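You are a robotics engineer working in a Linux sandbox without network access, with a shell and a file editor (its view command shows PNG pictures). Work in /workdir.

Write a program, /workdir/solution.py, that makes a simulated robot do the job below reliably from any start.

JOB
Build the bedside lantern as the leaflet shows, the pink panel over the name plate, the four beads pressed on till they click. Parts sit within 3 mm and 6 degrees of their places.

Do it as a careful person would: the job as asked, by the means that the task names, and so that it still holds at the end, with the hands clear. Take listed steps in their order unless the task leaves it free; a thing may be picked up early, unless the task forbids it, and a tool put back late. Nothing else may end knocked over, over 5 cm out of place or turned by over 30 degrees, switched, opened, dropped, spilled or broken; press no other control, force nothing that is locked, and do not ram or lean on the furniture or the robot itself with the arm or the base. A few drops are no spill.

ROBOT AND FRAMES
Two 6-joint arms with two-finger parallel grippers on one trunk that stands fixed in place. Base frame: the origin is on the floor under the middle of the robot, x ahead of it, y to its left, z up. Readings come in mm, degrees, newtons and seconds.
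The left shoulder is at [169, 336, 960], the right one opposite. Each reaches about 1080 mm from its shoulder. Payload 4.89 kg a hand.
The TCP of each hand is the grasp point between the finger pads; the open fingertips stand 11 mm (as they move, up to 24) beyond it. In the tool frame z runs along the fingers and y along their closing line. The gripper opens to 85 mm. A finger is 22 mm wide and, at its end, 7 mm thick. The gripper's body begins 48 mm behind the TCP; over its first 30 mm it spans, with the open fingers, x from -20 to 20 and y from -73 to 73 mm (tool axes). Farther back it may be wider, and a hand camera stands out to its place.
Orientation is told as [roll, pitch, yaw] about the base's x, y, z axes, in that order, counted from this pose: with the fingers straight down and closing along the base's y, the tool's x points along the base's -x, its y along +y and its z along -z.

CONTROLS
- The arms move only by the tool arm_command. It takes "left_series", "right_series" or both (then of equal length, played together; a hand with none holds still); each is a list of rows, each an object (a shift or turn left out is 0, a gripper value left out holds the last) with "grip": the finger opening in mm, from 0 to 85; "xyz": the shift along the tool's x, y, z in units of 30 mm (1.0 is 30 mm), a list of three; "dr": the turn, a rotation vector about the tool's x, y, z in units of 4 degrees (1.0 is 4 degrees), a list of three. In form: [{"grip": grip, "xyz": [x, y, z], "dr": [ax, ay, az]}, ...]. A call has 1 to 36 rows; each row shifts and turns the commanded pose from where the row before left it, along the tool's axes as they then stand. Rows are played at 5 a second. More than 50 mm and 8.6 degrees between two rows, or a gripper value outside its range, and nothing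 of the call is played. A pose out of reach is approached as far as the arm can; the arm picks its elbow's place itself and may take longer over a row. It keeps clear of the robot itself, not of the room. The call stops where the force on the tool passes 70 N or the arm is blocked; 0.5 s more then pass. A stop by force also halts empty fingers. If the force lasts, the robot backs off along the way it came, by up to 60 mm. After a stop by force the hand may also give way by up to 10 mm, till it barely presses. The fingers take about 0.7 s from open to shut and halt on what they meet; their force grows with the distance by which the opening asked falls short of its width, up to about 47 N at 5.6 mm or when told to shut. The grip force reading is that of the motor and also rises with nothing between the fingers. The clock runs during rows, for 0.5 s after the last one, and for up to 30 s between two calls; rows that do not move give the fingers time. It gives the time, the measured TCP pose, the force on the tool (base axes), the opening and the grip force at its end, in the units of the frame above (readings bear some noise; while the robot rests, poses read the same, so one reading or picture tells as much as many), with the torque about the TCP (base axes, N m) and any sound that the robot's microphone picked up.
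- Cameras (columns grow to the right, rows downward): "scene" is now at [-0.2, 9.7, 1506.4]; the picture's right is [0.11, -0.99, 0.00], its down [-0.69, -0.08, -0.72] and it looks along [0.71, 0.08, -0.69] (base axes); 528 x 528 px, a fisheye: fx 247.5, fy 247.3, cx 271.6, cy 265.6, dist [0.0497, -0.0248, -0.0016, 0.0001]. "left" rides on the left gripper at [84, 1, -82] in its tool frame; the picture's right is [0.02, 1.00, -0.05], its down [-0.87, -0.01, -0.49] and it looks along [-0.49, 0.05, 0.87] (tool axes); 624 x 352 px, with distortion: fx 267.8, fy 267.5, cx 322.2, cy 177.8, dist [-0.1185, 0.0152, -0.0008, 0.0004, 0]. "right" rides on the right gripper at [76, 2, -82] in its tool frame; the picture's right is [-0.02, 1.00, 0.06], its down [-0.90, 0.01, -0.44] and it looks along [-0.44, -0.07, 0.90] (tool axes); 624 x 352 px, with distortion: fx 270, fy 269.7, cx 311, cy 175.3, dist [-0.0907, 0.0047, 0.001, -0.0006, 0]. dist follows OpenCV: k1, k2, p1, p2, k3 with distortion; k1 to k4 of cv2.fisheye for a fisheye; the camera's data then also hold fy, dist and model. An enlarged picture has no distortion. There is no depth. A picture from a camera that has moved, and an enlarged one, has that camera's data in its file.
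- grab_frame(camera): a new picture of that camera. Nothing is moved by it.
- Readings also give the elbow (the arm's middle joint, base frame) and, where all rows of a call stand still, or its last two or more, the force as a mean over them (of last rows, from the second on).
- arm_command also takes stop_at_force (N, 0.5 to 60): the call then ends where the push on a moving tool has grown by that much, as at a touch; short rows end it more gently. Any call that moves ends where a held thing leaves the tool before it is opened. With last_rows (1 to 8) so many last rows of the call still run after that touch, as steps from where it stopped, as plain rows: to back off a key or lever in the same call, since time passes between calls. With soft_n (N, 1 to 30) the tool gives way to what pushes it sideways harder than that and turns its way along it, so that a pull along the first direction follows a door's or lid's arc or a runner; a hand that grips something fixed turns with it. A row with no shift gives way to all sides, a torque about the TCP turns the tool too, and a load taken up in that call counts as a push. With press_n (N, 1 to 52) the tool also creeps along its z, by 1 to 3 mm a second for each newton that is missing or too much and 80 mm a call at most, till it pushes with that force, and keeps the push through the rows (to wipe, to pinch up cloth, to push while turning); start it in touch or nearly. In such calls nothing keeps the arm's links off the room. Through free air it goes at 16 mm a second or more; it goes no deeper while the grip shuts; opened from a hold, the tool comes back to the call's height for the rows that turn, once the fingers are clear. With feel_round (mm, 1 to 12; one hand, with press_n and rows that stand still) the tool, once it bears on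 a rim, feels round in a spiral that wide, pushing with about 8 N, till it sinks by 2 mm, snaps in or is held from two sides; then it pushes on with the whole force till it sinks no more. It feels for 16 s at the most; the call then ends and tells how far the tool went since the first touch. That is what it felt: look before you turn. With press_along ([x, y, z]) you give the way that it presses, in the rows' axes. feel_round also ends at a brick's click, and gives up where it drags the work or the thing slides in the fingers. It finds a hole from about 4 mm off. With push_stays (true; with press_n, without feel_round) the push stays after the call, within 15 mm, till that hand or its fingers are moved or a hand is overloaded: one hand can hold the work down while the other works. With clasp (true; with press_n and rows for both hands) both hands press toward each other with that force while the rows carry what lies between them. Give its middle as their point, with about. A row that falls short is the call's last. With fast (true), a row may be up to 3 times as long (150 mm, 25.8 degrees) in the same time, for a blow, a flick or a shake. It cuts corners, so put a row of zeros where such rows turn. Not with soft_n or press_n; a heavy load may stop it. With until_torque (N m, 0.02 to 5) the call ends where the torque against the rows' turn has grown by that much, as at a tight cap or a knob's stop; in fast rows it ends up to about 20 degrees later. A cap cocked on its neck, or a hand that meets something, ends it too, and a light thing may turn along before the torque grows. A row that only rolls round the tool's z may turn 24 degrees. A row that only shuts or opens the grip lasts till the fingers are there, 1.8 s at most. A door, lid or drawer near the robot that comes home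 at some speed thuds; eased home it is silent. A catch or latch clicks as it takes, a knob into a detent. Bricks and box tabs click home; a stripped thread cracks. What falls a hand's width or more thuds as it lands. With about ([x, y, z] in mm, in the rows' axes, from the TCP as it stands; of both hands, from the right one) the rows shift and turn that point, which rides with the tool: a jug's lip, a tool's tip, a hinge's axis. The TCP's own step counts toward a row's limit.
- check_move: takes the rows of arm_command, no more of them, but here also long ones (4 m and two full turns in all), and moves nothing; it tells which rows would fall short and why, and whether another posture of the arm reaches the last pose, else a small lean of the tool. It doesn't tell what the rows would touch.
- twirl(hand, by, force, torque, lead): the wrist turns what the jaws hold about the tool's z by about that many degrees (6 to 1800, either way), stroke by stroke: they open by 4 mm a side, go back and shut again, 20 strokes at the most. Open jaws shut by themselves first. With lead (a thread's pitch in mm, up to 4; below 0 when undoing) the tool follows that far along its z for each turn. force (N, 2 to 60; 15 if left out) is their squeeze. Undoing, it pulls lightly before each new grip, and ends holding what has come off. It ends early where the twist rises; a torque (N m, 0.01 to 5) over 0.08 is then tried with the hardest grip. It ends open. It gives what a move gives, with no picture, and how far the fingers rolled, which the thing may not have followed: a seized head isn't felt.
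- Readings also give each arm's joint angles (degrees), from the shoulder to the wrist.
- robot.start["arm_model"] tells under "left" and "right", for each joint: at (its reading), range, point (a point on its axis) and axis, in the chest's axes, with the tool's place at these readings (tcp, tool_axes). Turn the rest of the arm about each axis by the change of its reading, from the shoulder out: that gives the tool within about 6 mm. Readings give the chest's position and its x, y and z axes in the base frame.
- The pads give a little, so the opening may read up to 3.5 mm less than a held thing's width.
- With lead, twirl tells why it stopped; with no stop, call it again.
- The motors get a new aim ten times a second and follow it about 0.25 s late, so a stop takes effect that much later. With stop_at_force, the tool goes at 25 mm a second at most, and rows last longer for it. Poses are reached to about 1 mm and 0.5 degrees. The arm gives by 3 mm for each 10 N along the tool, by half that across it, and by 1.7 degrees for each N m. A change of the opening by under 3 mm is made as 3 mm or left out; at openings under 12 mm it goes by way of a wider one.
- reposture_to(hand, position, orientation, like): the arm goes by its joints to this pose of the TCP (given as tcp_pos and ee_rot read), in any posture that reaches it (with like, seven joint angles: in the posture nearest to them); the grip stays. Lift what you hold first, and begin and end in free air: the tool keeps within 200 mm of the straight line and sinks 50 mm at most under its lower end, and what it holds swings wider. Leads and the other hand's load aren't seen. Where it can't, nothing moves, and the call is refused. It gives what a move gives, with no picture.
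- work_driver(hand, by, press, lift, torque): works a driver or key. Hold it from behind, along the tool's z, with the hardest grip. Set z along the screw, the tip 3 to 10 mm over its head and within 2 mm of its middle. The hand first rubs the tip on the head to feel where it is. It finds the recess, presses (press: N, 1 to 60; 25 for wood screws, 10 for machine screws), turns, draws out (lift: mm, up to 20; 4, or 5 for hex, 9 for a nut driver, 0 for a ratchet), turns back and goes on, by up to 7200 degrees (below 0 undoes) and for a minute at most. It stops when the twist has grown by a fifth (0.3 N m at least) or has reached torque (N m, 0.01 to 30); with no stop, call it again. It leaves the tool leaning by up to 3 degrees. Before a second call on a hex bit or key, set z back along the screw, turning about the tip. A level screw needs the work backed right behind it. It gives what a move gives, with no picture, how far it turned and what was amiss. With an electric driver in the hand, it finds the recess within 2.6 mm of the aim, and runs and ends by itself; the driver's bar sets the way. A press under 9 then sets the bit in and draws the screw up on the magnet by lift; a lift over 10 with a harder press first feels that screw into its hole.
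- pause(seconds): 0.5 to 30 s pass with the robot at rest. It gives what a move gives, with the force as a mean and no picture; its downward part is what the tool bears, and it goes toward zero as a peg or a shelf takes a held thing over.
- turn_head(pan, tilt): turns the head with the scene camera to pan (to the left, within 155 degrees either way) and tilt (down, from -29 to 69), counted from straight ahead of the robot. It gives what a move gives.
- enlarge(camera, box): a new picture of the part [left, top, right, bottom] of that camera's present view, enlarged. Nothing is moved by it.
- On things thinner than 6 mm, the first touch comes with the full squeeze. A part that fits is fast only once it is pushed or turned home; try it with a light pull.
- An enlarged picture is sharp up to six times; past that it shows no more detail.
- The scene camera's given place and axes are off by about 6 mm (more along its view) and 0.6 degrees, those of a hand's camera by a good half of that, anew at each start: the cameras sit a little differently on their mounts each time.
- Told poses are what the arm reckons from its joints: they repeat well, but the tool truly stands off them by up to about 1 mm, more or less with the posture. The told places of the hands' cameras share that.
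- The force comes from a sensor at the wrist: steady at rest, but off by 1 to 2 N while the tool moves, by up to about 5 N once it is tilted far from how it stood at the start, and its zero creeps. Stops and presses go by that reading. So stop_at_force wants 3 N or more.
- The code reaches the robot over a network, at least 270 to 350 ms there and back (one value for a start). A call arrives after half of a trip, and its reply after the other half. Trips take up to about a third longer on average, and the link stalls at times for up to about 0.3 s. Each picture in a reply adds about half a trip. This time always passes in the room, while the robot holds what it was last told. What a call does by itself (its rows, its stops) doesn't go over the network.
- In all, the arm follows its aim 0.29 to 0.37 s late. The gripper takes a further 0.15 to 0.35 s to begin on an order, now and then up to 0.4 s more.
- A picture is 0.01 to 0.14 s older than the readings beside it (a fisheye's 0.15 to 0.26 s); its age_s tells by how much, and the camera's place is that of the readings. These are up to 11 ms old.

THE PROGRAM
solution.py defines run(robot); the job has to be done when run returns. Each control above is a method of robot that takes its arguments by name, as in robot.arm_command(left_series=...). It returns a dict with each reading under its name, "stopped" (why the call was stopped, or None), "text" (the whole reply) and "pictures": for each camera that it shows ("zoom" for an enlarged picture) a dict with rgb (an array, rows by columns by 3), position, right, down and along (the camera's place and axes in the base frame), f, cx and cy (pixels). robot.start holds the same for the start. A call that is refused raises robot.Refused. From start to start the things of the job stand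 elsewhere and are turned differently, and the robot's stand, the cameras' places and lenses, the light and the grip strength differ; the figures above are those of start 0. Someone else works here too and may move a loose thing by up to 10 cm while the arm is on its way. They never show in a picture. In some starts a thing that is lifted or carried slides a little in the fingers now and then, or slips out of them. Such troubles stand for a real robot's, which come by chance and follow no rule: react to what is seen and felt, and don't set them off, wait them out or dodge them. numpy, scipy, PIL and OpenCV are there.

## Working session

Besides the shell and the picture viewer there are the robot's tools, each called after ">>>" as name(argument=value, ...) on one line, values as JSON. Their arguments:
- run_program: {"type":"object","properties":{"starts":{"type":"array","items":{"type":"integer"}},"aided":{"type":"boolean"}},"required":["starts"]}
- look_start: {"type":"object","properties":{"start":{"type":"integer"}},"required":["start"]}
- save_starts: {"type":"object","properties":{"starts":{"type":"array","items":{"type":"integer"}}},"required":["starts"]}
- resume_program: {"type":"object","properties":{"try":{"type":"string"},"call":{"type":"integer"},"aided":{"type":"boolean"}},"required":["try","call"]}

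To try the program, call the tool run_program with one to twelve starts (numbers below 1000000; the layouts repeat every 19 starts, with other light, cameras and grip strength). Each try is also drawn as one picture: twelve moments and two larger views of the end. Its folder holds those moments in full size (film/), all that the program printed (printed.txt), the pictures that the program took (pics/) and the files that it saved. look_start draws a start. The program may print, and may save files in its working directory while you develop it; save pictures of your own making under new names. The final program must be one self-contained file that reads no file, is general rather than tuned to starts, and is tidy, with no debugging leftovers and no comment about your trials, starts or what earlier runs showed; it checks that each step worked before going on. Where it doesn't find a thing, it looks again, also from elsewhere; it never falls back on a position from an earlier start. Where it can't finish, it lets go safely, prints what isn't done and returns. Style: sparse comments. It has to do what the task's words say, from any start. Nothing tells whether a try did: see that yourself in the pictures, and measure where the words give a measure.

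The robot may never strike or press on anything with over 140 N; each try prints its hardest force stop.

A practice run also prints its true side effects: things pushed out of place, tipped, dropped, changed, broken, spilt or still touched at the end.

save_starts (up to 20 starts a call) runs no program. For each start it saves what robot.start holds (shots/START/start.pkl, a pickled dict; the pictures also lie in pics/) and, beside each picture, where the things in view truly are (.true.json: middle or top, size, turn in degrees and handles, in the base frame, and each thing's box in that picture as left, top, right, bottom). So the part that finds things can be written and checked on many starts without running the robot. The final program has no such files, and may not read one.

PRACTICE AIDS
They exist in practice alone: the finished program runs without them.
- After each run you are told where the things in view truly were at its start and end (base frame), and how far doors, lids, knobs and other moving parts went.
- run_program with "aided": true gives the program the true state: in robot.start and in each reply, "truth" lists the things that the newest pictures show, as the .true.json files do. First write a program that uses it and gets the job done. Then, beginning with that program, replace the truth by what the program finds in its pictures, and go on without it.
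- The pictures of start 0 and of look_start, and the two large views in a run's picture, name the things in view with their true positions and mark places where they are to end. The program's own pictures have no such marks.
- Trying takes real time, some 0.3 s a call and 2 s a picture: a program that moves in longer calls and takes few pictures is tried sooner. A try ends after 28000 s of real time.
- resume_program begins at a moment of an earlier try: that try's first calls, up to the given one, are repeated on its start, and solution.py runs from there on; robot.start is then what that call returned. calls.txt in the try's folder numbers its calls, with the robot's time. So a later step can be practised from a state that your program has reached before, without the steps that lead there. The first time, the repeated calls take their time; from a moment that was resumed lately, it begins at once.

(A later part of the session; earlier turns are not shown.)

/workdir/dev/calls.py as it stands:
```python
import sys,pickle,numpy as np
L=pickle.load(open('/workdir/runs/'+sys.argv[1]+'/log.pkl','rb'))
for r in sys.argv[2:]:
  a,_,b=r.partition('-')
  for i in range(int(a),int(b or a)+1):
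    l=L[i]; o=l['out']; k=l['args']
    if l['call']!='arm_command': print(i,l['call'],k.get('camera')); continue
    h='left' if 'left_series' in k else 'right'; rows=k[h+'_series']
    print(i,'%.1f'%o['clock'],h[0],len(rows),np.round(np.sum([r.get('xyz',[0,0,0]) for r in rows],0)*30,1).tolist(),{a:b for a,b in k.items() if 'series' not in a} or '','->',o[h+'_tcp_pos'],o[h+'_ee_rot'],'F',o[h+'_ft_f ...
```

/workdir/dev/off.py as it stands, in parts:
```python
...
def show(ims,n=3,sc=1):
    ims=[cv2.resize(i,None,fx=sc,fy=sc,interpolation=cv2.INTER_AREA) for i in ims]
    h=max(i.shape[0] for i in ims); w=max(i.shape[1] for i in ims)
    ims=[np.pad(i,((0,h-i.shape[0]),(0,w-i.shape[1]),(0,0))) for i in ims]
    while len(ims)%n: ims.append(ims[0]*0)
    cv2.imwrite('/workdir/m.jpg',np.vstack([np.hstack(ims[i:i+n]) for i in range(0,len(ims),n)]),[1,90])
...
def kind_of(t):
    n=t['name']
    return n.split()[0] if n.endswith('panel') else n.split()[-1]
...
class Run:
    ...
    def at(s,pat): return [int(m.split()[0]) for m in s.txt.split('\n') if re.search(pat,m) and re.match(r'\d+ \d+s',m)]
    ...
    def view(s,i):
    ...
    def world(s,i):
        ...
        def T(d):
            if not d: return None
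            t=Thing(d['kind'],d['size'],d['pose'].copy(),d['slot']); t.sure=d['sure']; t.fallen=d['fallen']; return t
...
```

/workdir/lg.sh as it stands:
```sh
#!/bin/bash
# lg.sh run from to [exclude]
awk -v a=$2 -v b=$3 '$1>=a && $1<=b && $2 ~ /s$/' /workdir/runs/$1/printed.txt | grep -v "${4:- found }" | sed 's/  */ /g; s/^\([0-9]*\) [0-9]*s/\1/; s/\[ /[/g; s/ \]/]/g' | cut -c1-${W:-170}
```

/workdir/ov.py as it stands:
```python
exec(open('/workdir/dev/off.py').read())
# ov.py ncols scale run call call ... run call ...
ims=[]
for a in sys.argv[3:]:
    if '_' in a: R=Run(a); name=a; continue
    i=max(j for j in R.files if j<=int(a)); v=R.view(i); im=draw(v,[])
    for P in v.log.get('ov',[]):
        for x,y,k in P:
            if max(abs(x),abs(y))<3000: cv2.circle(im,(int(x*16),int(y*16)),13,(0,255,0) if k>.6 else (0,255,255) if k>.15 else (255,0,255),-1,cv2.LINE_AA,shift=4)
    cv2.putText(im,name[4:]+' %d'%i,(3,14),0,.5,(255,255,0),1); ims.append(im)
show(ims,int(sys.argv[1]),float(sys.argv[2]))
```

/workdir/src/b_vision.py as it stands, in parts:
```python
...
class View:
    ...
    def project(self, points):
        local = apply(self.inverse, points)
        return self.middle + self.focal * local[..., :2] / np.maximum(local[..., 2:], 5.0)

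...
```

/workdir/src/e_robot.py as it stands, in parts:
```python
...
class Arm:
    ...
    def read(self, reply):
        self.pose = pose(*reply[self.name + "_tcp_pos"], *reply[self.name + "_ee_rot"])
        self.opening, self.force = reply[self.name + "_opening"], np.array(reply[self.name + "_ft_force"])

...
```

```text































































































































































































































































































































































































































































































































































































































































































































































































































































































































































































































































































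230 FEEL ROUND pink 140.1; 231 RETRY pink 139.1; 237 FEEL ROUND pink 139.5; 238 RETRY pink 138.2; 244 FEEL ROUND pink 139.7; 245 RETRY pink 137.4; 252 RETRY pink 86.9; 253 SET DOWN pink [506.63 209.08 753.64] [ 0.04 -0.    1.  ]; 257 SETBACK pink it doesn't go into its place; 259 SETBACK pink it isn't where it was seen; 271 SETBACK pink it can't be taken as it lies; 271 SETBACK pink it can't be taken as it lies; 271 STOPPED Traceback (most recent call last):
  File "solution.py", line 1647, in run
    stage()
    ~~~~~^^
  F; 272 END ['pink panel not fitted', 'roof not fitted', 'bead not fitte cpu 43

start 74: the program ran to its end; ended at 876 s after 387 calls; force stops 0; side effects: none; picture: runs/011_start74/film.png
truly, at the start (base frame, mm): lantern base middle [626.0, -74.0, 766.0], turned -102.0 degrees; battery candle middle [481.0, -317.0, 787.0], turned 119.0 degrees; corner post middle [608.0, -324.0, 835.0], turned 166.0 degrees; corner post middle [598.0, -377.0, 835.0], turned 79.0 degrees; corner post middle [587.0, -430.0, 835.0], turned 79.0 degrees; corner post middle [577.0, -483.0, 835.0], turned 79.0 degrees; yellow lantern panel middle [713.0, 215.0, 814.0], turned -110.0 degrees; pink lantern panel middle [676.0, 111.0, 814.0], turned -110.0 degrees; blue lantern panel middle [760.0, 198.0, 814.0], turned -110.0 degrees; green lantern panel middle [723.0, 94.0, 814.0], turned -110.0 degrees; lantern roof middle [585.0, 200.0, 770.0], turned -19.0 degrees; roof bead middle [475.0, -474.0, 763.0], turned -155.0 degrees; roof bead middle [434.0, -386.0, 763.0], turned 163.0 degrees; roof bead middle [541.0, -431.0, 763.0], turned 171.0 degrees; roof bead middle [559.0, -326.0, 763.0], turned 86.0 degrees; lantern panel tray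 middle [640.0, 182.0, 761.0], turned -110.0 degrees
truly, at the end (base frame, mm): lantern base middle [627.0, -73.0, 766.0], turned -102.0 degrees; battery candle middle [627.0, -74.0, 812.0], turned 139.0 degrees; corner post middle [568.0, -112.0, 838.0], turned 78.0 degrees; corner post middle [588.0, -14.0, 838.0], turned 78.0 degrees; corner post middle [666.0, -132.0, 838.0], turned 168.0 degrees; yellow lantern panel middle [618.0, -123.0, 837.0], turned 168.0 degrees; pink lantern panel middle [578.0, -63.0, 837.0], turned 79.0 degrees; blue lantern panel middle [677.0, -82.0, 837.0], turned 78.0 degrees; green lantern panel middle [637.0, -24.0, 837.0], turned 169.0 degrees; lantern roof middle [627.0, -74.0, 914.0], turned -11.0 degrees; roof bead middle [569.0, -112.0, 914.0], turned -31.0 degrees; roof bead middle [588.0, -14.0, 914.0], turned 75.0 degrees; pink pyjama shorts middle [523.0, -656.0, 782.0], its own corners (two of the hem, then the upper outer ends) [[504.0, -699.0, 750.0], [633.0, -713.0, 750.0], [651.0, -610.0, 754.0], [510.0, -559.0, 751.0]], the middle of its top edge [600.0, -649.0, 750.0], 18% lying open; lantern post tray middle [506.0, -387.0, 762.0], turned -101.0 degrees













































































































































































































































































































































































































































































































































































































































































































































































































































































































































































































































































































































































































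



































































































































































































































































































































































































































































































































































































































































































































































































































































































































































































































































































































































174 RETRY blue -6.8; 183 RETRY blue -6.1; 191 RETRY blue -7.8; 199 RETRY blue -6.8; 200 SET DOWN blue [763.78 197.57 754.6 ] [-0.04  0.01  1.  ]; 205 SETBACK blue it doesn't go into its place; 387 END [] cpu 61

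start 75: the program ran to its end; ended at 771 s after 353 calls; force stops 0; side effects: none; picture: runs/011_start75/film.png
truly, at the start (base frame, mm): lantern base middle [656.0, 136.0, 766.0], turned -36.0 degrees; battery candle middle [658.0, -161.0, 787.0], turned 154.0 degrees; corner post middle [612.0, -216.0, 834.0], turned -80.0 degrees; corner post middle [603.0, -162.0, 834.0], turned -80.0 degrees; corner post middle [594.0, -109.0, 834.0], turned -80.0 degrees; corner post middle [584.0, -55.0, 834.0], turned -80.0 degrees; yellow lantern panel middle [495.0, 324.0, 813.0], turned 106.0 degrees; pink lantern panel middle [447.0, 310.0, 813.0], turned 106.0 degrees; blue lantern panel middle [417.0, 417.0, 813.0], turned 106.0 degrees; green lantern panel middle [466.0, 431.0, 813.0], turned 106.0 degrees; lantern roof middle [580.0, 405.0, 769.0], turned -79.0 degrees; roof bead middle [773.0, -161.0, 762.0], turned -155.0 degrees; roof bead middle [757.0, -37.0, 762.0], turned -25.0 degrees; roof bead middle [689.0, -210.0, 762.0], turned 40.0 degrees; roof bead middle [715.0, -82.0, 762.0], turned 127.0 degrees; lantern panel tray middle [537.0, 393.0, 760.0], turned 106.0 degrees
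truly, at the end (base frame, mm): lantern base middle [656.0, 136.0, 766.0], turned -37.0 degrees; battery candle middle [656.0, 135.0, 812.0], turned -34.0 degrees; corner post middle [646.0, 206.0, 838.0], turned 143.0 degrees; corner post middle [585.0, 125.0, 838.0], turned -37.0 degrees; corner post middle [666.0, 65.0, 838.0], turned -127.0 degrees; corner post middle [727.0, 146.0, 838.0], turned -37.0 degrees; yellow lantern panel middle [697.0, 106.0, 837.0], turned -127.0 degrees; pink lantern panel middle [627.0, 95.0, 837.0], turned 143.0 degrees; blue lantern panel middle [686.0, 176.0, 837.0], turned -37.0 degrees; green lantern panel middle [616.0, 166.0, 837.0], turned 53.0 degrees; lantern roof middle [656.0, 135.0, 915.0], turned -127.0 degrees; roof bead middle [585.0, 125.0, 914.0], turned -131.0 degrees; roof bead middle [727.0, 146.0, 914.0], turned -17.0 degrees; roof bead middle [646.0, 206.0, 914.0], turned 34.0 degrees; roof bead middle [666.0, 65.0, 914.0], turned 161.0 degrees; lantern panel tray middle [537.0, 393.0, 760.0], turned 106.0 degrees



























































































































































































































































































































































































































































































































































































































































































































































































































































































































































































































































































































































































































































































































































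









































































































































































































































































































































































































































































































































































































































































































































































































































































































































































































































































































































































263 SETBACK bead it isn't where it was seen; 353 END [] cpu 56
```

```bash
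cd /workdir; echo == 57; ./lg.sh 011_start57 36 80 | head -30; echo == 7;  ./lg.sh 011_start7 160 246 ; echo == 72; ./lg.sh 011_start72 216 272; echo == 74; ./lg.sh 011_start74 158 225
```

```text
== 57
41 adjust left [2.66 -2.24 0.09] [-0.25 0.29 -0.55] [762.08 11.86 736.63] 1.0640 [0.98 0.98 0.93 0.91]
43 rise 1.6639851201899774
52 adjust left [2.75 -1.74 -0.6] [-0.26 0.28 -0.57] [761.88 12.23 738.29] 1.0611 [0.97 0.98 0.92 0.91 0.93 0.85 0.96 0.89]
52 plate [(-0.07732677, 90), (-0.06287892, 180), (0.021552518, 270), (0.8068916, 0)]
62 adjust right [-0.38 -0.71 0.] [0.18 0.21 0.16] [761.47 11.76 737.35] 1.0618 [0.95 0.99 0.94 0.94]
64 rise 1.3357724928331436
73 adjust right [-0.34 0.01 -1.78] [0.18 0.19 0.19] [761.48 11.77 738.69] 1.0637 [0.94 0.99 0.94 0.94 0. 0.01 0. 0.01]
73 SETBACK the base isn't where it was seen
78 base [834. 24. 737.35] 1.04 [-1.79 0.76 1.39 0.02] 0.9754840802622231 0.6926080832878748
80 leaflet (7.1734815, (('blue', 2), ('green', 3), ('yellow', 1), ('pink', 0))) 6.094987
== 7
163 held [-0.18 0.26 -0.15] [0.03 0.13 -0.04] 0.96/0.96 | err [-0.41 -0.01 -0.05] tilt 0
163 lantern 0.80 [-0.26 0.17 -0.13 0. 0. -0.01] ba0.3/0.96 ca0.8/0.97 po0.2/0.79 po0.8/0.56 po0.8/0.80 po0.9/0.77
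165 aimed [-0.65 0.28 127.72] | err [-0.71 0.09 0.45] tilt 0
168 inserted short -0.1 [-0.2 -0.3 1.4]
169 lantern 0.83 [0.62 -0.21 -0.17 0. 0. -0.08] ba0.4/0.96 ca0.7/0.83 po1.0/0.69 po0.4/0.80 po0.3/0.99
172 lantern 0.79 [-0.26 0.18 -0.17 0. 0. -0.11] ba0.5/0.96 ca0.8/0.95 po0.9/0.68 po0.9/0.46 po0.9/0.72 po0.9/0.93 bl0.3/1.00
172 placed [0. -0.09 0.] tilt 0.2 | err [0.39 -0.1 0.18] tilt 0
172 fetch green left cost 2 [510.02 305.1 741.25] yaw 80 lean 3/0
176 seen [509.47 305.46 742.06] [2.79 -0.02 -0.] 0.84 | err [0.37 -0.1 0.75] tilt 3
182 held [-0.54 -0.22 0.48] [-0.04 0.32 -0.08] 0.93/0.93 | err [0.18 -0.01 1.62] tilt 0
182 lantern 0.78 [-0.37 -0.11 -0.05 0. 0. 0.09] ba0.2/0.94 ca0.8/0.82 po0.5/0.67 po0.8/0.59 po0.8/0.76 po0.9/0.85 bl0.4/1.00
184 aimed [-0.67 -0.34 128.62] | err [-0.69 -0.04 0.52] tilt 0
187 inserted short 0.7 [1.1 0.2 1.3]
188 lantern 0.83 [0.34 -0.2 -0.17 0. 0. -0.09] ba0.3/0.61 ca0.7/0.84 po0.1/0.87 po1.0/0.80 po0.3/1.00 bl0.4/1.00
191 lantern 0.78 [-0.12 -0.03 -0.18 0. 0. -0.03] ba0.4/0.74 ca0.8/0.77 po0.8/0.78 po0.9/0.65 po0.8/0.68 po0.9/0.86 bl0.4/1.00 gr0.3/1.00
191 placed [-0. -0.12 0.] tilt 0.2 | err [-0.28 0.53 0.17] tilt 0
191 fetch yellow left cost 6 [540.58 182.69 741.25] yaw -100 lean 3/0
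195 seen [537.97 176.87 742.58] [3.42 0.01 -0.] 0.74 | err [-1.46 -6.77 1.24] tilt 3
201 held [-1.36 -0.79 -14.51] [0.13 0.72 -0.12] 0.79/0.87 | err [0. -6.26 -13.14] tilt 1
201 lantern 0.82 [0.15 0.81 0.02 0. 0. -0.05] ba0.2/0.93 ca0.8/0.98 po0.8/0.72 po0.7/0.69 po0.7/0.71 bl0.4/1.00 gr0.3/1.00
203 aimed [0.21 -0.34 128.18] | err [-0.45 0.6 0.59] tilt 0
206 inserted short -2.4 [-0.3 -0.7 1.3]
207 lantern 0.62 [0.23 -0.61 -0.04 0. 0. 0.17] ba0.3/0.97 ca0.7/0.90 po1.0/0.19 po0.3/0.61 po0.2/0.86 bl0.4/0.61 gr0.2/0.79
210 lantern 0.72 [-0.09 0.23 -0.02 0. 0. -0.03] ba0.4/0.95 ca0.8/0.92 po0.9/0.11 po0.7/0.84 po0.7/0.78 po0.9/0.56 bl0.4/0.68 gr0.3/1.00 ye0.3/1.00
210 placed [0. -0.19 0.] tilt 0.4 | err [-0.18 -5.36 -10.67] tilt 3
210 REVIEW post
212 lantern 0.68 [-0.44 -0.06 -0.1 0. 0. 0.12] ba0.3/0.94 ca0.6/0.90 po0.7/0.11 po0.9/0.55 po0.7/0.81 po0.5/0.84 bl0.3/1.00 gr0.3/1.00 ye0.2/0.00
214 lantern 0.50 [0.6 0.47 0.12 0. 0. 0.83] ca0.9/1.00 po0.6/0.16 po0.6/0.80 po0.8/0.09 bl0.4/0.48 ye0.5/0.45
216 lantern 0.68 [-0.59 -0.7 -0.1 0. 0. -1.03] ba0.3/0.97 ca0.3/0.81 po0.9/0.60 po0.6/0.84 po0.1/0.92 po0.4/0.50 bl0.2/0.20 ye0.2/0.19
216 fetch pink left cost 4 [561.22 296.32 741.25] yaw 80 lean 3/0
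220 seen [560.35 296.36 741.13] [2.88 -0.04 -0.] 0.66 | err [0.33 -0.24 -0.18] tilt 3
225 held [-0.7 0.46 0.48] [0.11 0.46 -0.09] 0.92/0.92 | err [0.46 -0.03 0.95] tilt 0
225 lantern 0.47 [0.35 -0.17 0.14 0. 0. 0.01] ca0.8/0.83 po0.6/0.15 po0.6/0.79 po0.8/0.47 po0.8/0.06 bl0.3/0.47 gr0.4/1.00 ye0.3/0.03
227 aimed [-0.3 -0.18 129.16] | err [-0.21 -0.21 0.71] tilt 0
228 FEEL ROUND pink 128.8
229 says ['the left tool went since the first touch: [-1.0, -1.6, -4.9]', 'stopped in row 2 (left hand): it sank and bears again, or is held from two sides; the commanded
229 inserted short 123.8 [0.6 0. 1.]
229 RETRY pink 123.8
232 held [2.58 0.02 -1.83] [0.03 -1.72 -0.06] 0.85/0.85 | err [-0.77 0.19 2.92] tilt 5
232 lantern 0.57 [-0.01 0.2 0.16 0. 0. -0.05] ca0.8/0.88 po0.6/0.22 po0.5/0.85 po0.8/0.50 po0.7/0.41 bl0.3/0.45 gr0.4/1.00 ye0.3/0.00
234 aimed [0.11 -0.07 127.09] | err [-0.27 -0.01 0.74] tilt 0
237 inserted short 3.9 [0.4 1.9 1.4]
238 lantern 0.82 [0.28 -0.35 0.24 0. 0. -0.45] ba0.2/0.92 ca0.7/0.79 po0.1/0.94 po0.9/0.80 bl0.2/0.25 gr0.4/0.99
241 lantern 0.59 [0.21 0.48 0.14 0. 0. 0.31] ba0.3/0.85 ca0.8/0.80 po0.6/0.24 po0.8/0.91 po0.8/0.64 po0.6/0.07 bl0.3/0.26 gr0.4/1.00 ye0.2/0.00 pi0.4/0.47
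241 placed [0. 0.36 0.] tilt 0.8 | err [-1.06 3.85 0.49] tilt 2
241 REVIEW post
245 lantern 0.66 [-0.52 -0.06 0.07 0. 0. 0.21] ba0.1/0.97 ca0.7/0.94 po0.5/0.15 po0.7/0.83 po0.8/0.64 po0.7/0.78 bl0.3/0.33 gr0.4/1.00 ye0.3/0.01 pi0.3/0.42
245 REVIEW yellow
== 72
217 lantern 0.83 [0.15 -0.02 -0.12 0. 0. -0.17] ba0.4/0.96 ca0.8/0.90 po0.9/0.49 po0.8/0.82 po0.7/0.87 po0.7/0.75 gr0.4/1.00 bl0.3/1.00 ye0.4/1.00
217 placed [0. -0.04 0.] tilt 0.1 | err [-0.71 -0.22 0.17] tilt 0
217 fetch pink left cost 12 [507.5 219.07 752.55] yaw -94 lean 2/0
221 seen [506.77 209.07 753.63] [2.53 -0.06 -0.] 0.84 | err [-0.67 -9.18 1.98] tilt 3
227 held [0.72 0.36 1.16] [0.07 -0.36 -0.06] 0.84/0.84 | err [-2.68 -9.59 2.4] tilt 0
227 lantern 0.81 [-0.18 0.63 0.03 0. 0. -0.01] ba0.2/0.92 ca0.8/0.88 po0.7/0.74 po0.6/0.75 po0.9/0.65 gr0.3/0.99 bl0.3/1.00 ye0.4/0.88
229 aimed [-0.3 1.3 140.38] | err [-0.79 -0.33 0.35] tilt 0
230 FEEL ROUND pink 140.1
231 says ['the left tool went since the first touch: [0.0, -0.2, -1.0]']
231 inserted short 139.1 [-0.4 -0.5 7.7]
231 RETRY pink 139.1
234 held [-0.56 0.29 0.08] [0.04 0.44 0.05] 0.83/0.83 | err [-2.83 -9.78 2.38] tilt 2
234 lantern 0.79 [0.3 -0.25 0.05 0. 0. 0.16] ba0.2/0.92 ca0.8/0.93 po0.7/0.69 po0.5/0.64 po0.9/0.65 gr0.3/1.00 bl0.3/1.00 ye0.4/0.92
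236 aimed [-0.32 0.2 139.84] | err [-0.45 -0.13 0.38] tilt 0
237 FEEL ROUND pink 139.5
238 says ['the left tool went since the first touch: [0.5, 0.2, -1.3]']
238 inserted short 138.2 [-0.2 -0.8 8.1]
238 RETRY pink 138.2
241 held [-1.19 -0.28 1.11] [-0.06 0.84 0.09] 0.78/0.78 | err [-3.2 -9.18 3.19] tilt 3
241 lantern 0.77 [-0.11 0.32 0.02 0. 0. -0.03] ba0.2/0.92 ca0.8/0.93 po0.7/0.65 po0.6/0.59 po0.9/0.71 gr0.3/0.90 bl0.3/1.00 ye0.4/0.94
243 aimed [-0.56 0.93 139.98] | err [-0.79 -0.13 0.34] tilt 0
244 FEEL ROUND pink 139.7
245 says ['the left tool went since the first touch: [0.1, 0.3, -2.2]']
245 inserted short 137.4 [-0.6 -0.6 6.6]
245 RETRY pink 137.4
248 held [-10.51 -1.53 -35.17] [-0.18 4.47 0.21] 0.73/0.77 | err [-2.42 -5.27 -33.01] tilt 4
248 lantern 0.80 [0.13 -0.27 0.03 0. 0. 0.14] ba0.1/0.91 ca0.8/0.93 po0.7/0.68 po0.6/0.76 po0.8/0.83 gr0.3/0.89 bl0.3/0.90 ye0.4/0.85
250 aimed [0.45 0.36 124.] | err [-0.49 -0.1 0.35] tilt 0
252 inserted short 86.9 [-0.2 0.1 0.7]
252 RETRY pink 86.9
253 SET DOWN pink [506.63 209.08 753.64] [0.04 -0. 1.]
257 SETBACK pink it doesn't go into its place
257 fetch pink left cost 12 [506.79 209.33 745.85] yaw -94 lean 2/0
259 SETBACK pink it isn't where it was seen
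265 fallen pink [0.96 0.96 0.96 0.96 0.96] (array([577.96, 214.07, 770.36]), array([-0.98, -0.01, 0.22])) | err [-0.04 0.07 1.36] tilt 102
271 fallen pink [0.95 0.95 0.95 0.95 0.95] (array([577.78, 214.07, 770.64]), array([-0.98, -0.01, 0.21])) | err [-0.22 0.07 1.64] tilt 102
271 SETBACK pink it can't be taken as it lies
271 SETBACK pink it can't be taken as it lies
271 STOPPED Traceback (most recent call last):
272 END ['pink panel not fitted', 'roof not fitted', 'bead not fitted', 'bead not fitted', 'bead not fitted', 'bead not fitted']
== 74
158 fetch blue left cost 21 [759.49 197.15 755.78] yaw 69 lean 2/0
162 seen [763.58 197.64 754.59] [-2.62 0.01 -0.] 0.92 | err [1.06 0.55 -0.85] tilt 2
168 held [0.82 -0.56 -11.16] [0.04 -0.37 -0.09] 0.89/0.91 | err [-0.75 -1.77 -11.74] tilt 0
168 lantern 0.76 [1.6 0.68 -0.05 0. 0. -0.59] ba0.3/0.75 ca0.8/0.98 po0.3/0.69 po0.9/0.56 po0.9/0.84 po0.9/0.77
171 aimed [0.25 0.19 123.01] | err [0.44 -0.33 0.75] tilt 0
174 inserted short -6.8 [-0.8 -1.4 0.9]
174 RETRY blue -6.8
177 held [-0.14 0.05 1.46] [0.06 0.15 -0.08] 0.99/0.99 | err [-1.12 -2. -9.98] tilt 1
177 lantern 0.79 [-0.1 0.11 -0.01 0. 0. -0.05] ba0.3/0.95 ca0.8/0.98 po0.3/0.63 po0.9/0.60 po0.9/0.81 po0.9/0.73
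180 aimed [-0.1 0.28 123.43] | err [0.57 -0.27 0.79] tilt 0
183 inserted short -6.1 [-0.8 -2.2 0.2]
183 RETRY blue -6.1
186 held [-0.35 0.07 1.14] [0.07 0.27 0.08] 0.98/0.98 | err [-1.32 -2.08 -9.43] tilt 0
186 lantern 0.79 [-0.66 0.2 -0.03 0. 0. 0.52] ba0.3/0.98 ca0.8/0.98 po0.3/0.48 po0.9/0.50 po0.9/0.88 po0.9/0.78
188 aimed [-0.3 0.01 122.81] | err [-0.1 -0.66 0.77] tilt 0
191 inserted short -7.8 [-0.3 -1.1 0.1]
191 RETRY blue -7.8
194 held [-0.12 -0.03 0.55] [-0.01 0.13 -0.02] 1.00/1.00 | err [-0.44 -2.08 -8.79] tilt 0
194 lantern 0.79 [-0.21 0.01 -0.02 0. 0. 0.04] ba0.3/0.92 ca0.8/0.98 po0.3/0.64 po0.9/0.55 po0.9/0.82 po0.9/0.76
196 aimed [-0.65 -0.23 123.24] | err [-0.05 -0.46 0.78] tilt 0
199 inserted short -6.8 [0.9 -0.8 0.]
199 RETRY blue -6.8
200 SET DOWN blue [763.78 197.57 754.6] [-0.04 0.01 1.]
205 SETBACK blue it doesn't go into its place
205 fetch blue left cost 29 [764.1 196.97 746.85] yaw 71 lean 3/0
209 seen [763.33 196.78 750.81] [-2.68 0.03 -0.] 0.92 | err [0.75 0.71 -4.63] tilt 3
216 held [-0.66 -0.13 0.47] [0.04 0.43 0.05] 0.88/0.88 | err [-0.14 -0.84 -4.39] tilt 0
216 lantern 0.77 [-0.03 -0.19 -0.03 0. 0. 0.07] ba0.3/0.80 ca0.8/1.00 po0.2/0.59 po0.9/0.45 po0.9/0.87 po0.9/0.79
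218 aimed [-0.27 0.22 124.14] | err [-0.24 -0.39 0.76] tilt 0
221 inserted short -4.1 [-0.9 0.2 6.8]
222 lantern 0.89 [0.02 -0.08 0.03 0. 0. -0.08] ba0.4/0.91 ca0.8/0.91 po1.0/0.85 po0.3/0.88 po0.3/0.95
225 lantern 0.86 [0.18 0.15 -0.09 0. 0. 0.03] ba0.5/0.97 ca0.8/0.93 po0.9/0.78 po0.9/0.64 po0.9/0.91 po0.9/0.88 bl0.3/1.00
225 placed [-0. -0.13 0.] tilt 0.3 | err [-0.98 -1.65 -0.1] tilt 0
225 fetch green left cost 26 [722.55 94.76 755.77] yaw 70 lean 3/0
```

```bash
cd /workdir && python3 ov.py 3 1 011_start7 193 195 201 011_start72 219 221 227 011_start74 160 162 168
```

```text
(no output)
```

View /workdir/m.jpg

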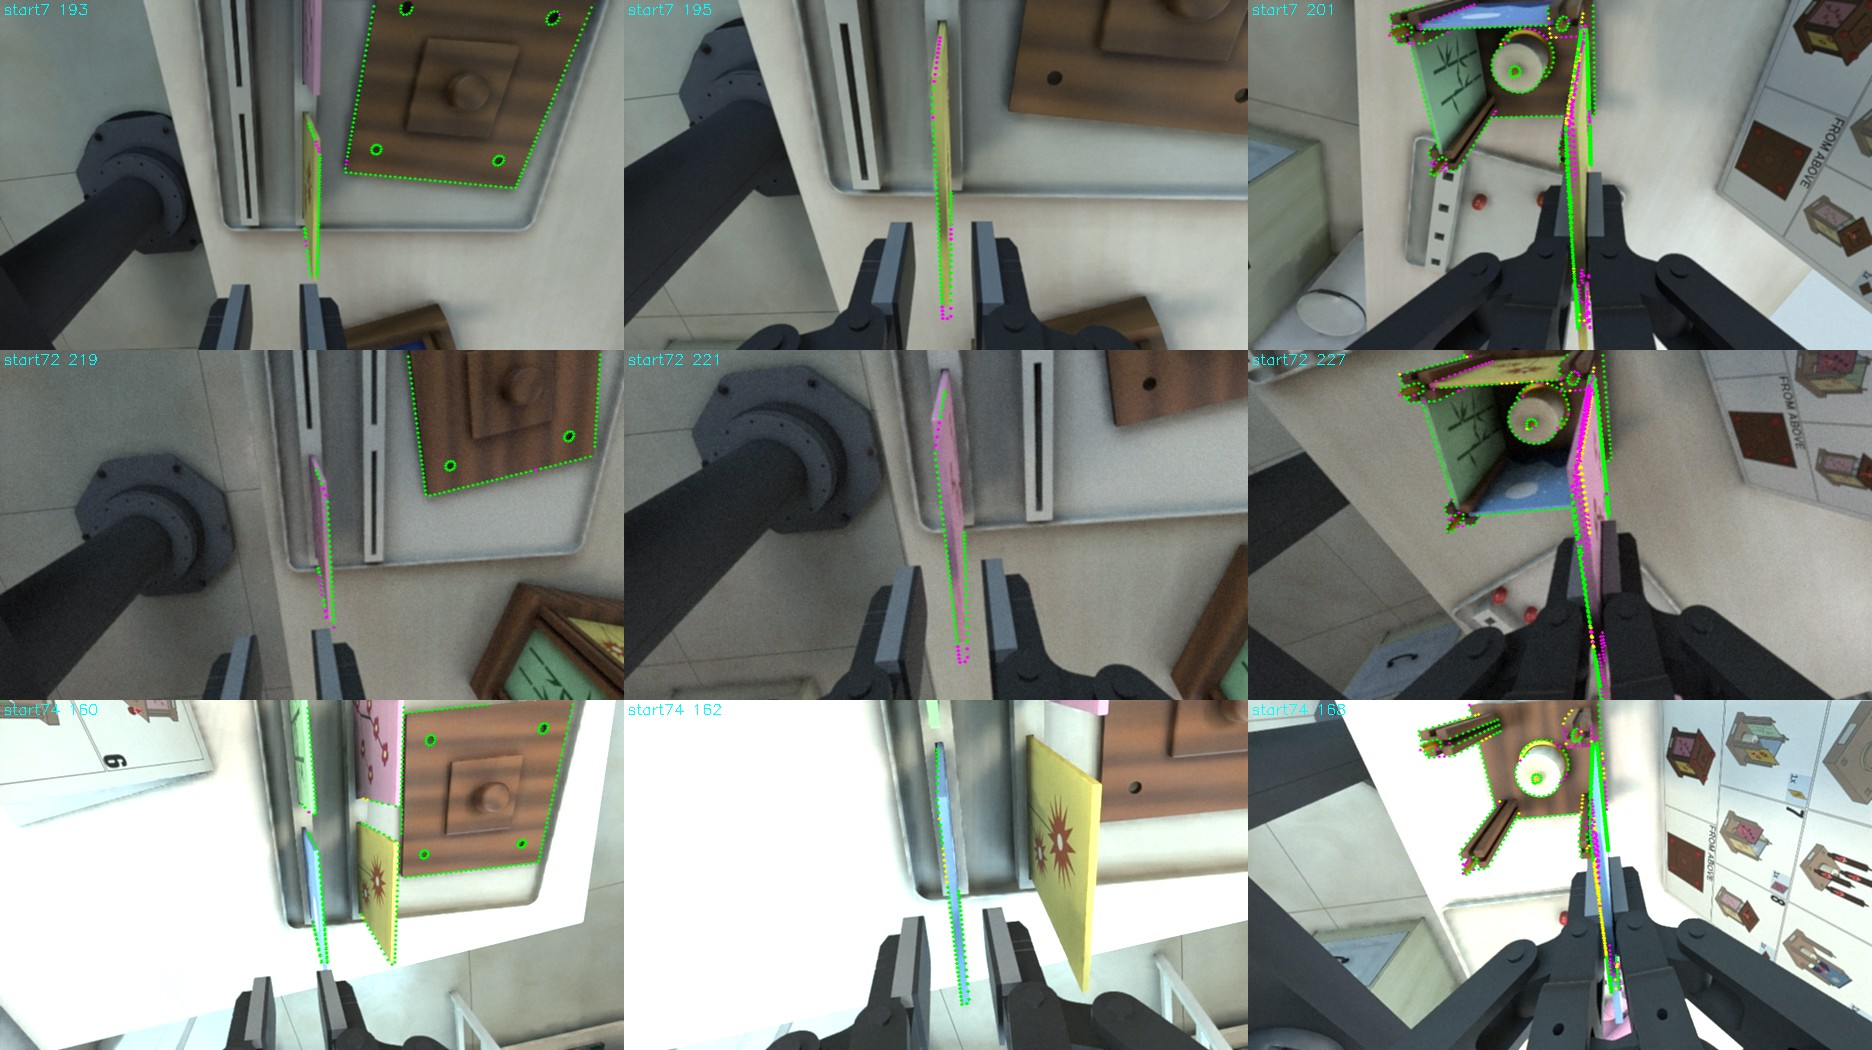

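```bash
cd /workdir && cat > dev/t16.py <<'EOF'
exec(open('/workdir/dev/off.py').read())
n=0
for d in sorted(glob.glob('runs/01[0-9]*')):
    R=Run(d[5:]); F=R.at(' seen '); 
    for f in F:
        h=[i for i in R.at(' held ') if f<i<f+12][:1]
        if not h: continue
        i=h[0]; v=R.view(i); W=R.world(i); th=W.held; n+=1
        c=[t for t in v.truth if kind_of(t)==th.kind]
        if not c: continue
        t=min(c,key=lambda t:norm(t['centre']-th.middle)); dd=v.H[:3,:3].T@(t['centre']-th.middle)
        line=[l for l in R.txt.split('\n') if l.startswith('%d '%i) and ' held ' in l][0]
        est=np.array(re.findall(r'\[(.*?)\]',line)[0].split(),float)
        if norm(dd)>3 or norm(est)>3: print(d[5:],i,th.kind,'true',dd.round(1),'tilt',t['tilt'],'est',est.round(1))
print(n)
EOF
python3 dev/t16.py; for s in 67 68; do ./lg.sh 011_start$s 205 232 lantern | cut -c1-250; done; python3 dev/calls.py 011_start68 214-218; python3 ov.py 3 .8 011_start67 218 222 226 011_start68 220 224 228 011_start72 261 265 269
```

```text
010_start3 66 candle true [-0.9  0.3 -2.9] tilt 0 est [ 0.4  0.  -1.1]
011_start28 166 post true [-0.  -0.4 -3.7] tilt 0 est [ 0.3  0.3 -2.8]
011_start3 223 pink true [-0.4  0.5 -6.6] tilt 0 est [-1.7 -0.2 -2.4]
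011_start3 291 bead true [-3.   0.1  1.9] tilt 0 est [-0.1  0.1 -0.6]
011_start57 144 post true [-0.  -1.2 -6.6] tilt 1 est [-0.3  0.  -5.8]
011_start67 149 post true [ 0.6 -0.8 -7.5] tilt 0 est [-1.1 -0.  -1.8]
206 placed [-0. -0.04 0.] tilt 0.1 | err [0.36 0.22 -0.04] tilt 0
206 fetch yellow left cost 1 [472.76 415.45 737.81] yaw 100 lean 2/0
210 seen [472.37 415.49 738.65] [2.63 -0.03 0.] 1.00 | err [1.04 -0.06 1.61] tilt 3
215 says ['heard: thud', 'stopped in row 26 (left hand): the held thing left the tool; the commanded pose is now the measured one']
215 SLIPPED yellow [686.3 161.1 1027.3]
222 fallen yellow [0.95 0.95 0.94 0.94 0.94] (array([652.8 , 228.53, 754.36]), array([-0.95, 0.3 , -0.06])) | err [-0.2 -0.47 1.36] tilt 93
228 fallen yellow [0.96 0.96 0.96 0.96 0.96] (array([653.22, 228.75, 754.74]), array([0.95, -0.3 , 0.06])) | err [0.22 -0.25 1.74] tilt 93
228 SETBACK yellow it can't be taken as it lies
228 SETBACK yellow it can't be taken as it lies
228 STOPPED Traceback (most recent call last):
229 END ['yellow panel not fitted', 'pink panel not fitted', 'roof not fitted', 'bead not fitted', 'bead not fitted', 'bead not fitted', 'bead not fitted']
208 placed [0. -0.01 0.] tilt 0.0 | err [0.09 -0.08 0.8] tilt 0
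208 fetch yellow left cost 13 [621.18 81.01 756.1] yaw -99 lean 3/0
212 seen [621.42 81.69 757.33] [2.77 -0.05 0.] 0.91 | err [-0.09 1.25 1.55] tilt 3
217 says ['stopped in row 5 (left hand): the held thing left the tool; the commanded pose is now the measured one']
217 SLIPPED yellow [627.1 81.5 1016.8]
224 fallen yellow [0.99 0.99 0.99 0.99 0.99] (array([535.68, 97.5 , 750.93]), array([-0.99, 0.15, 0.])) | err [0.68 0.5 -0.07] tilt 90
230 fallen yellow [0.94 0.94 0.94 0.94 0.94] (array([536.31, 97.35, 751.97]), array([0.99, -0.15, -0.01])) | err [1.31 0.35 0.97] tilt 90
230 SETBACK yellow it can't be taken as it lies
230 SETBACK yellow it can't be taken as it lies
230 STOPPED Traceback (most recent call last):
231 END ['yellow panel not fitted', 'pink panel not fitted', 'roof not fitted', 'bead not fitted', 'bead not fitted', 'bead not fitted', 'bead not fitted']
214 463.0 l 11 [-0.5, 0.3, 48.0] {'stop_at_force': 5} -> [626.0, 80.8, 847.4] [-2.7, 0.2, -98.9] F [0.1, -0.3, 0.4] op 18.8 
215 465.0 l 2 [0, 0, 0]  -> [625.6, 80.9, 847.4] [-2.9, 0.2, -98.9] F [-1.4, 0.0, 0.6] op 2.8 
216 466.9 l 5 [0.3, -0.5, -30.0]  -> [626.7, 81.3, 877.2] [-2.7, 0.2, -98.9] F [0.1, -0.9, -1.2] op 2.8 
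217 469.4 l 20 [-196.6, -83.2, -122.9]  -> [627.1, 81.5, 1016.8] [-2.6, 0.2, -98.9] F [1.0, -0.2, -0.7] op 0.0 stopped in row 5 (
218 471.2 l 4 [0.2, -2.7, -59.9]  -> [626.4, 81.6, 1077.3] [-2.6, 0.2, -98.9] F [0.5, -0.5, -0.5] op 0.0 Traceback (most recent call last):
  File "/workdir/dev/t16.py", line 8, in <module>
    i=h[0]; v=R.view(i); W=R.world(i); th=W.held; n+=1
              ~~~~~~^^^
  File "<string>", line 89, in view
KeyError: 'camera'
```

View /workdir/m.jpg

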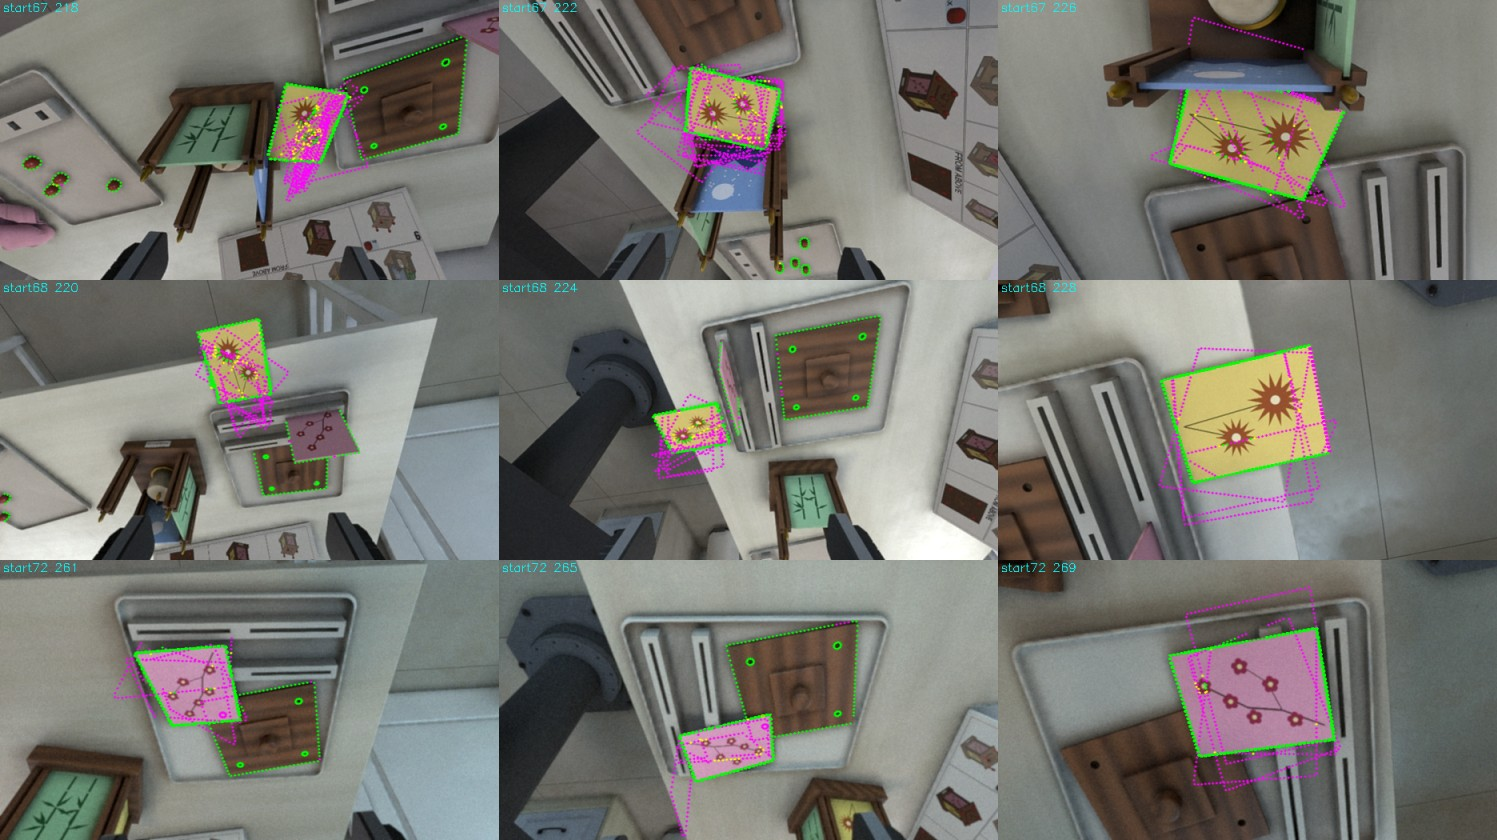

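```bash
cd /workdir && cat > dev/t17.py <<'EOF'
exec(open('/workdir/dev/off.py').read())
ims=[]
for d in ('011_start3','011_start74','011_start7','011_start28'):
    R=Run(d)
    for f in R.at('fetch (blue|green|yellow|pink)')[-4:]:
        i=[i for i in R.at(' held ') if i>f][0]; v=R.view(i); W=R.world(i)
        c=int(v.project(W.held.middle)[0]); im=np.ascontiguousarray(v.rgb[:,c-50:c+50,::-1].clip(0,255).astype(np.uint8))
        ims.append(im); print(d,i,'f %.0f'%v.focal,(inv(v.H)@v.pose)[:3,3],end='; ')
show(ims,16,1.2)
EOF
python3 dev/t17.py
```

```text
011_start3 168 f 293 [-77.24   3.77  81.21]; 011_start3 186 f 286 [-77.     3.89  81.45]; 011_start3 205 f 292 [-77.     3.97  81.49]; 011_start3 223 f 289 [-76.99   3.91  81.47]; 011_start74 216 f 284 [-83.     3.74  87.39]; 011_start74 235 f 283 [-82.94   3.77  87.35]; 011_start74 254 f 282 [-82.96   3.6   87.34]; 011_start74 274 f 284 [-82.93   3.85  87.14]; 011_start7 163 f 327 [-86.06   6.33  87.54]; 011_start7 182 f 326 [-86.01   5.96  87.76]; 011_start7 201 f 325 [-86.09   6.14  87.28]; 011_start7 225 f 323 [-86.28   6.14  87.44]; 011_start28 187 f 335 [-79.26   3.12  85.45]; 011_start28 205 f 333 [-79.32   3.61  85.14]; 011_start28 224 f 334 [-79.13   3.17  85.61]; 011_start28 243 f 334 [-79.24   2.82  85.46]; 
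```

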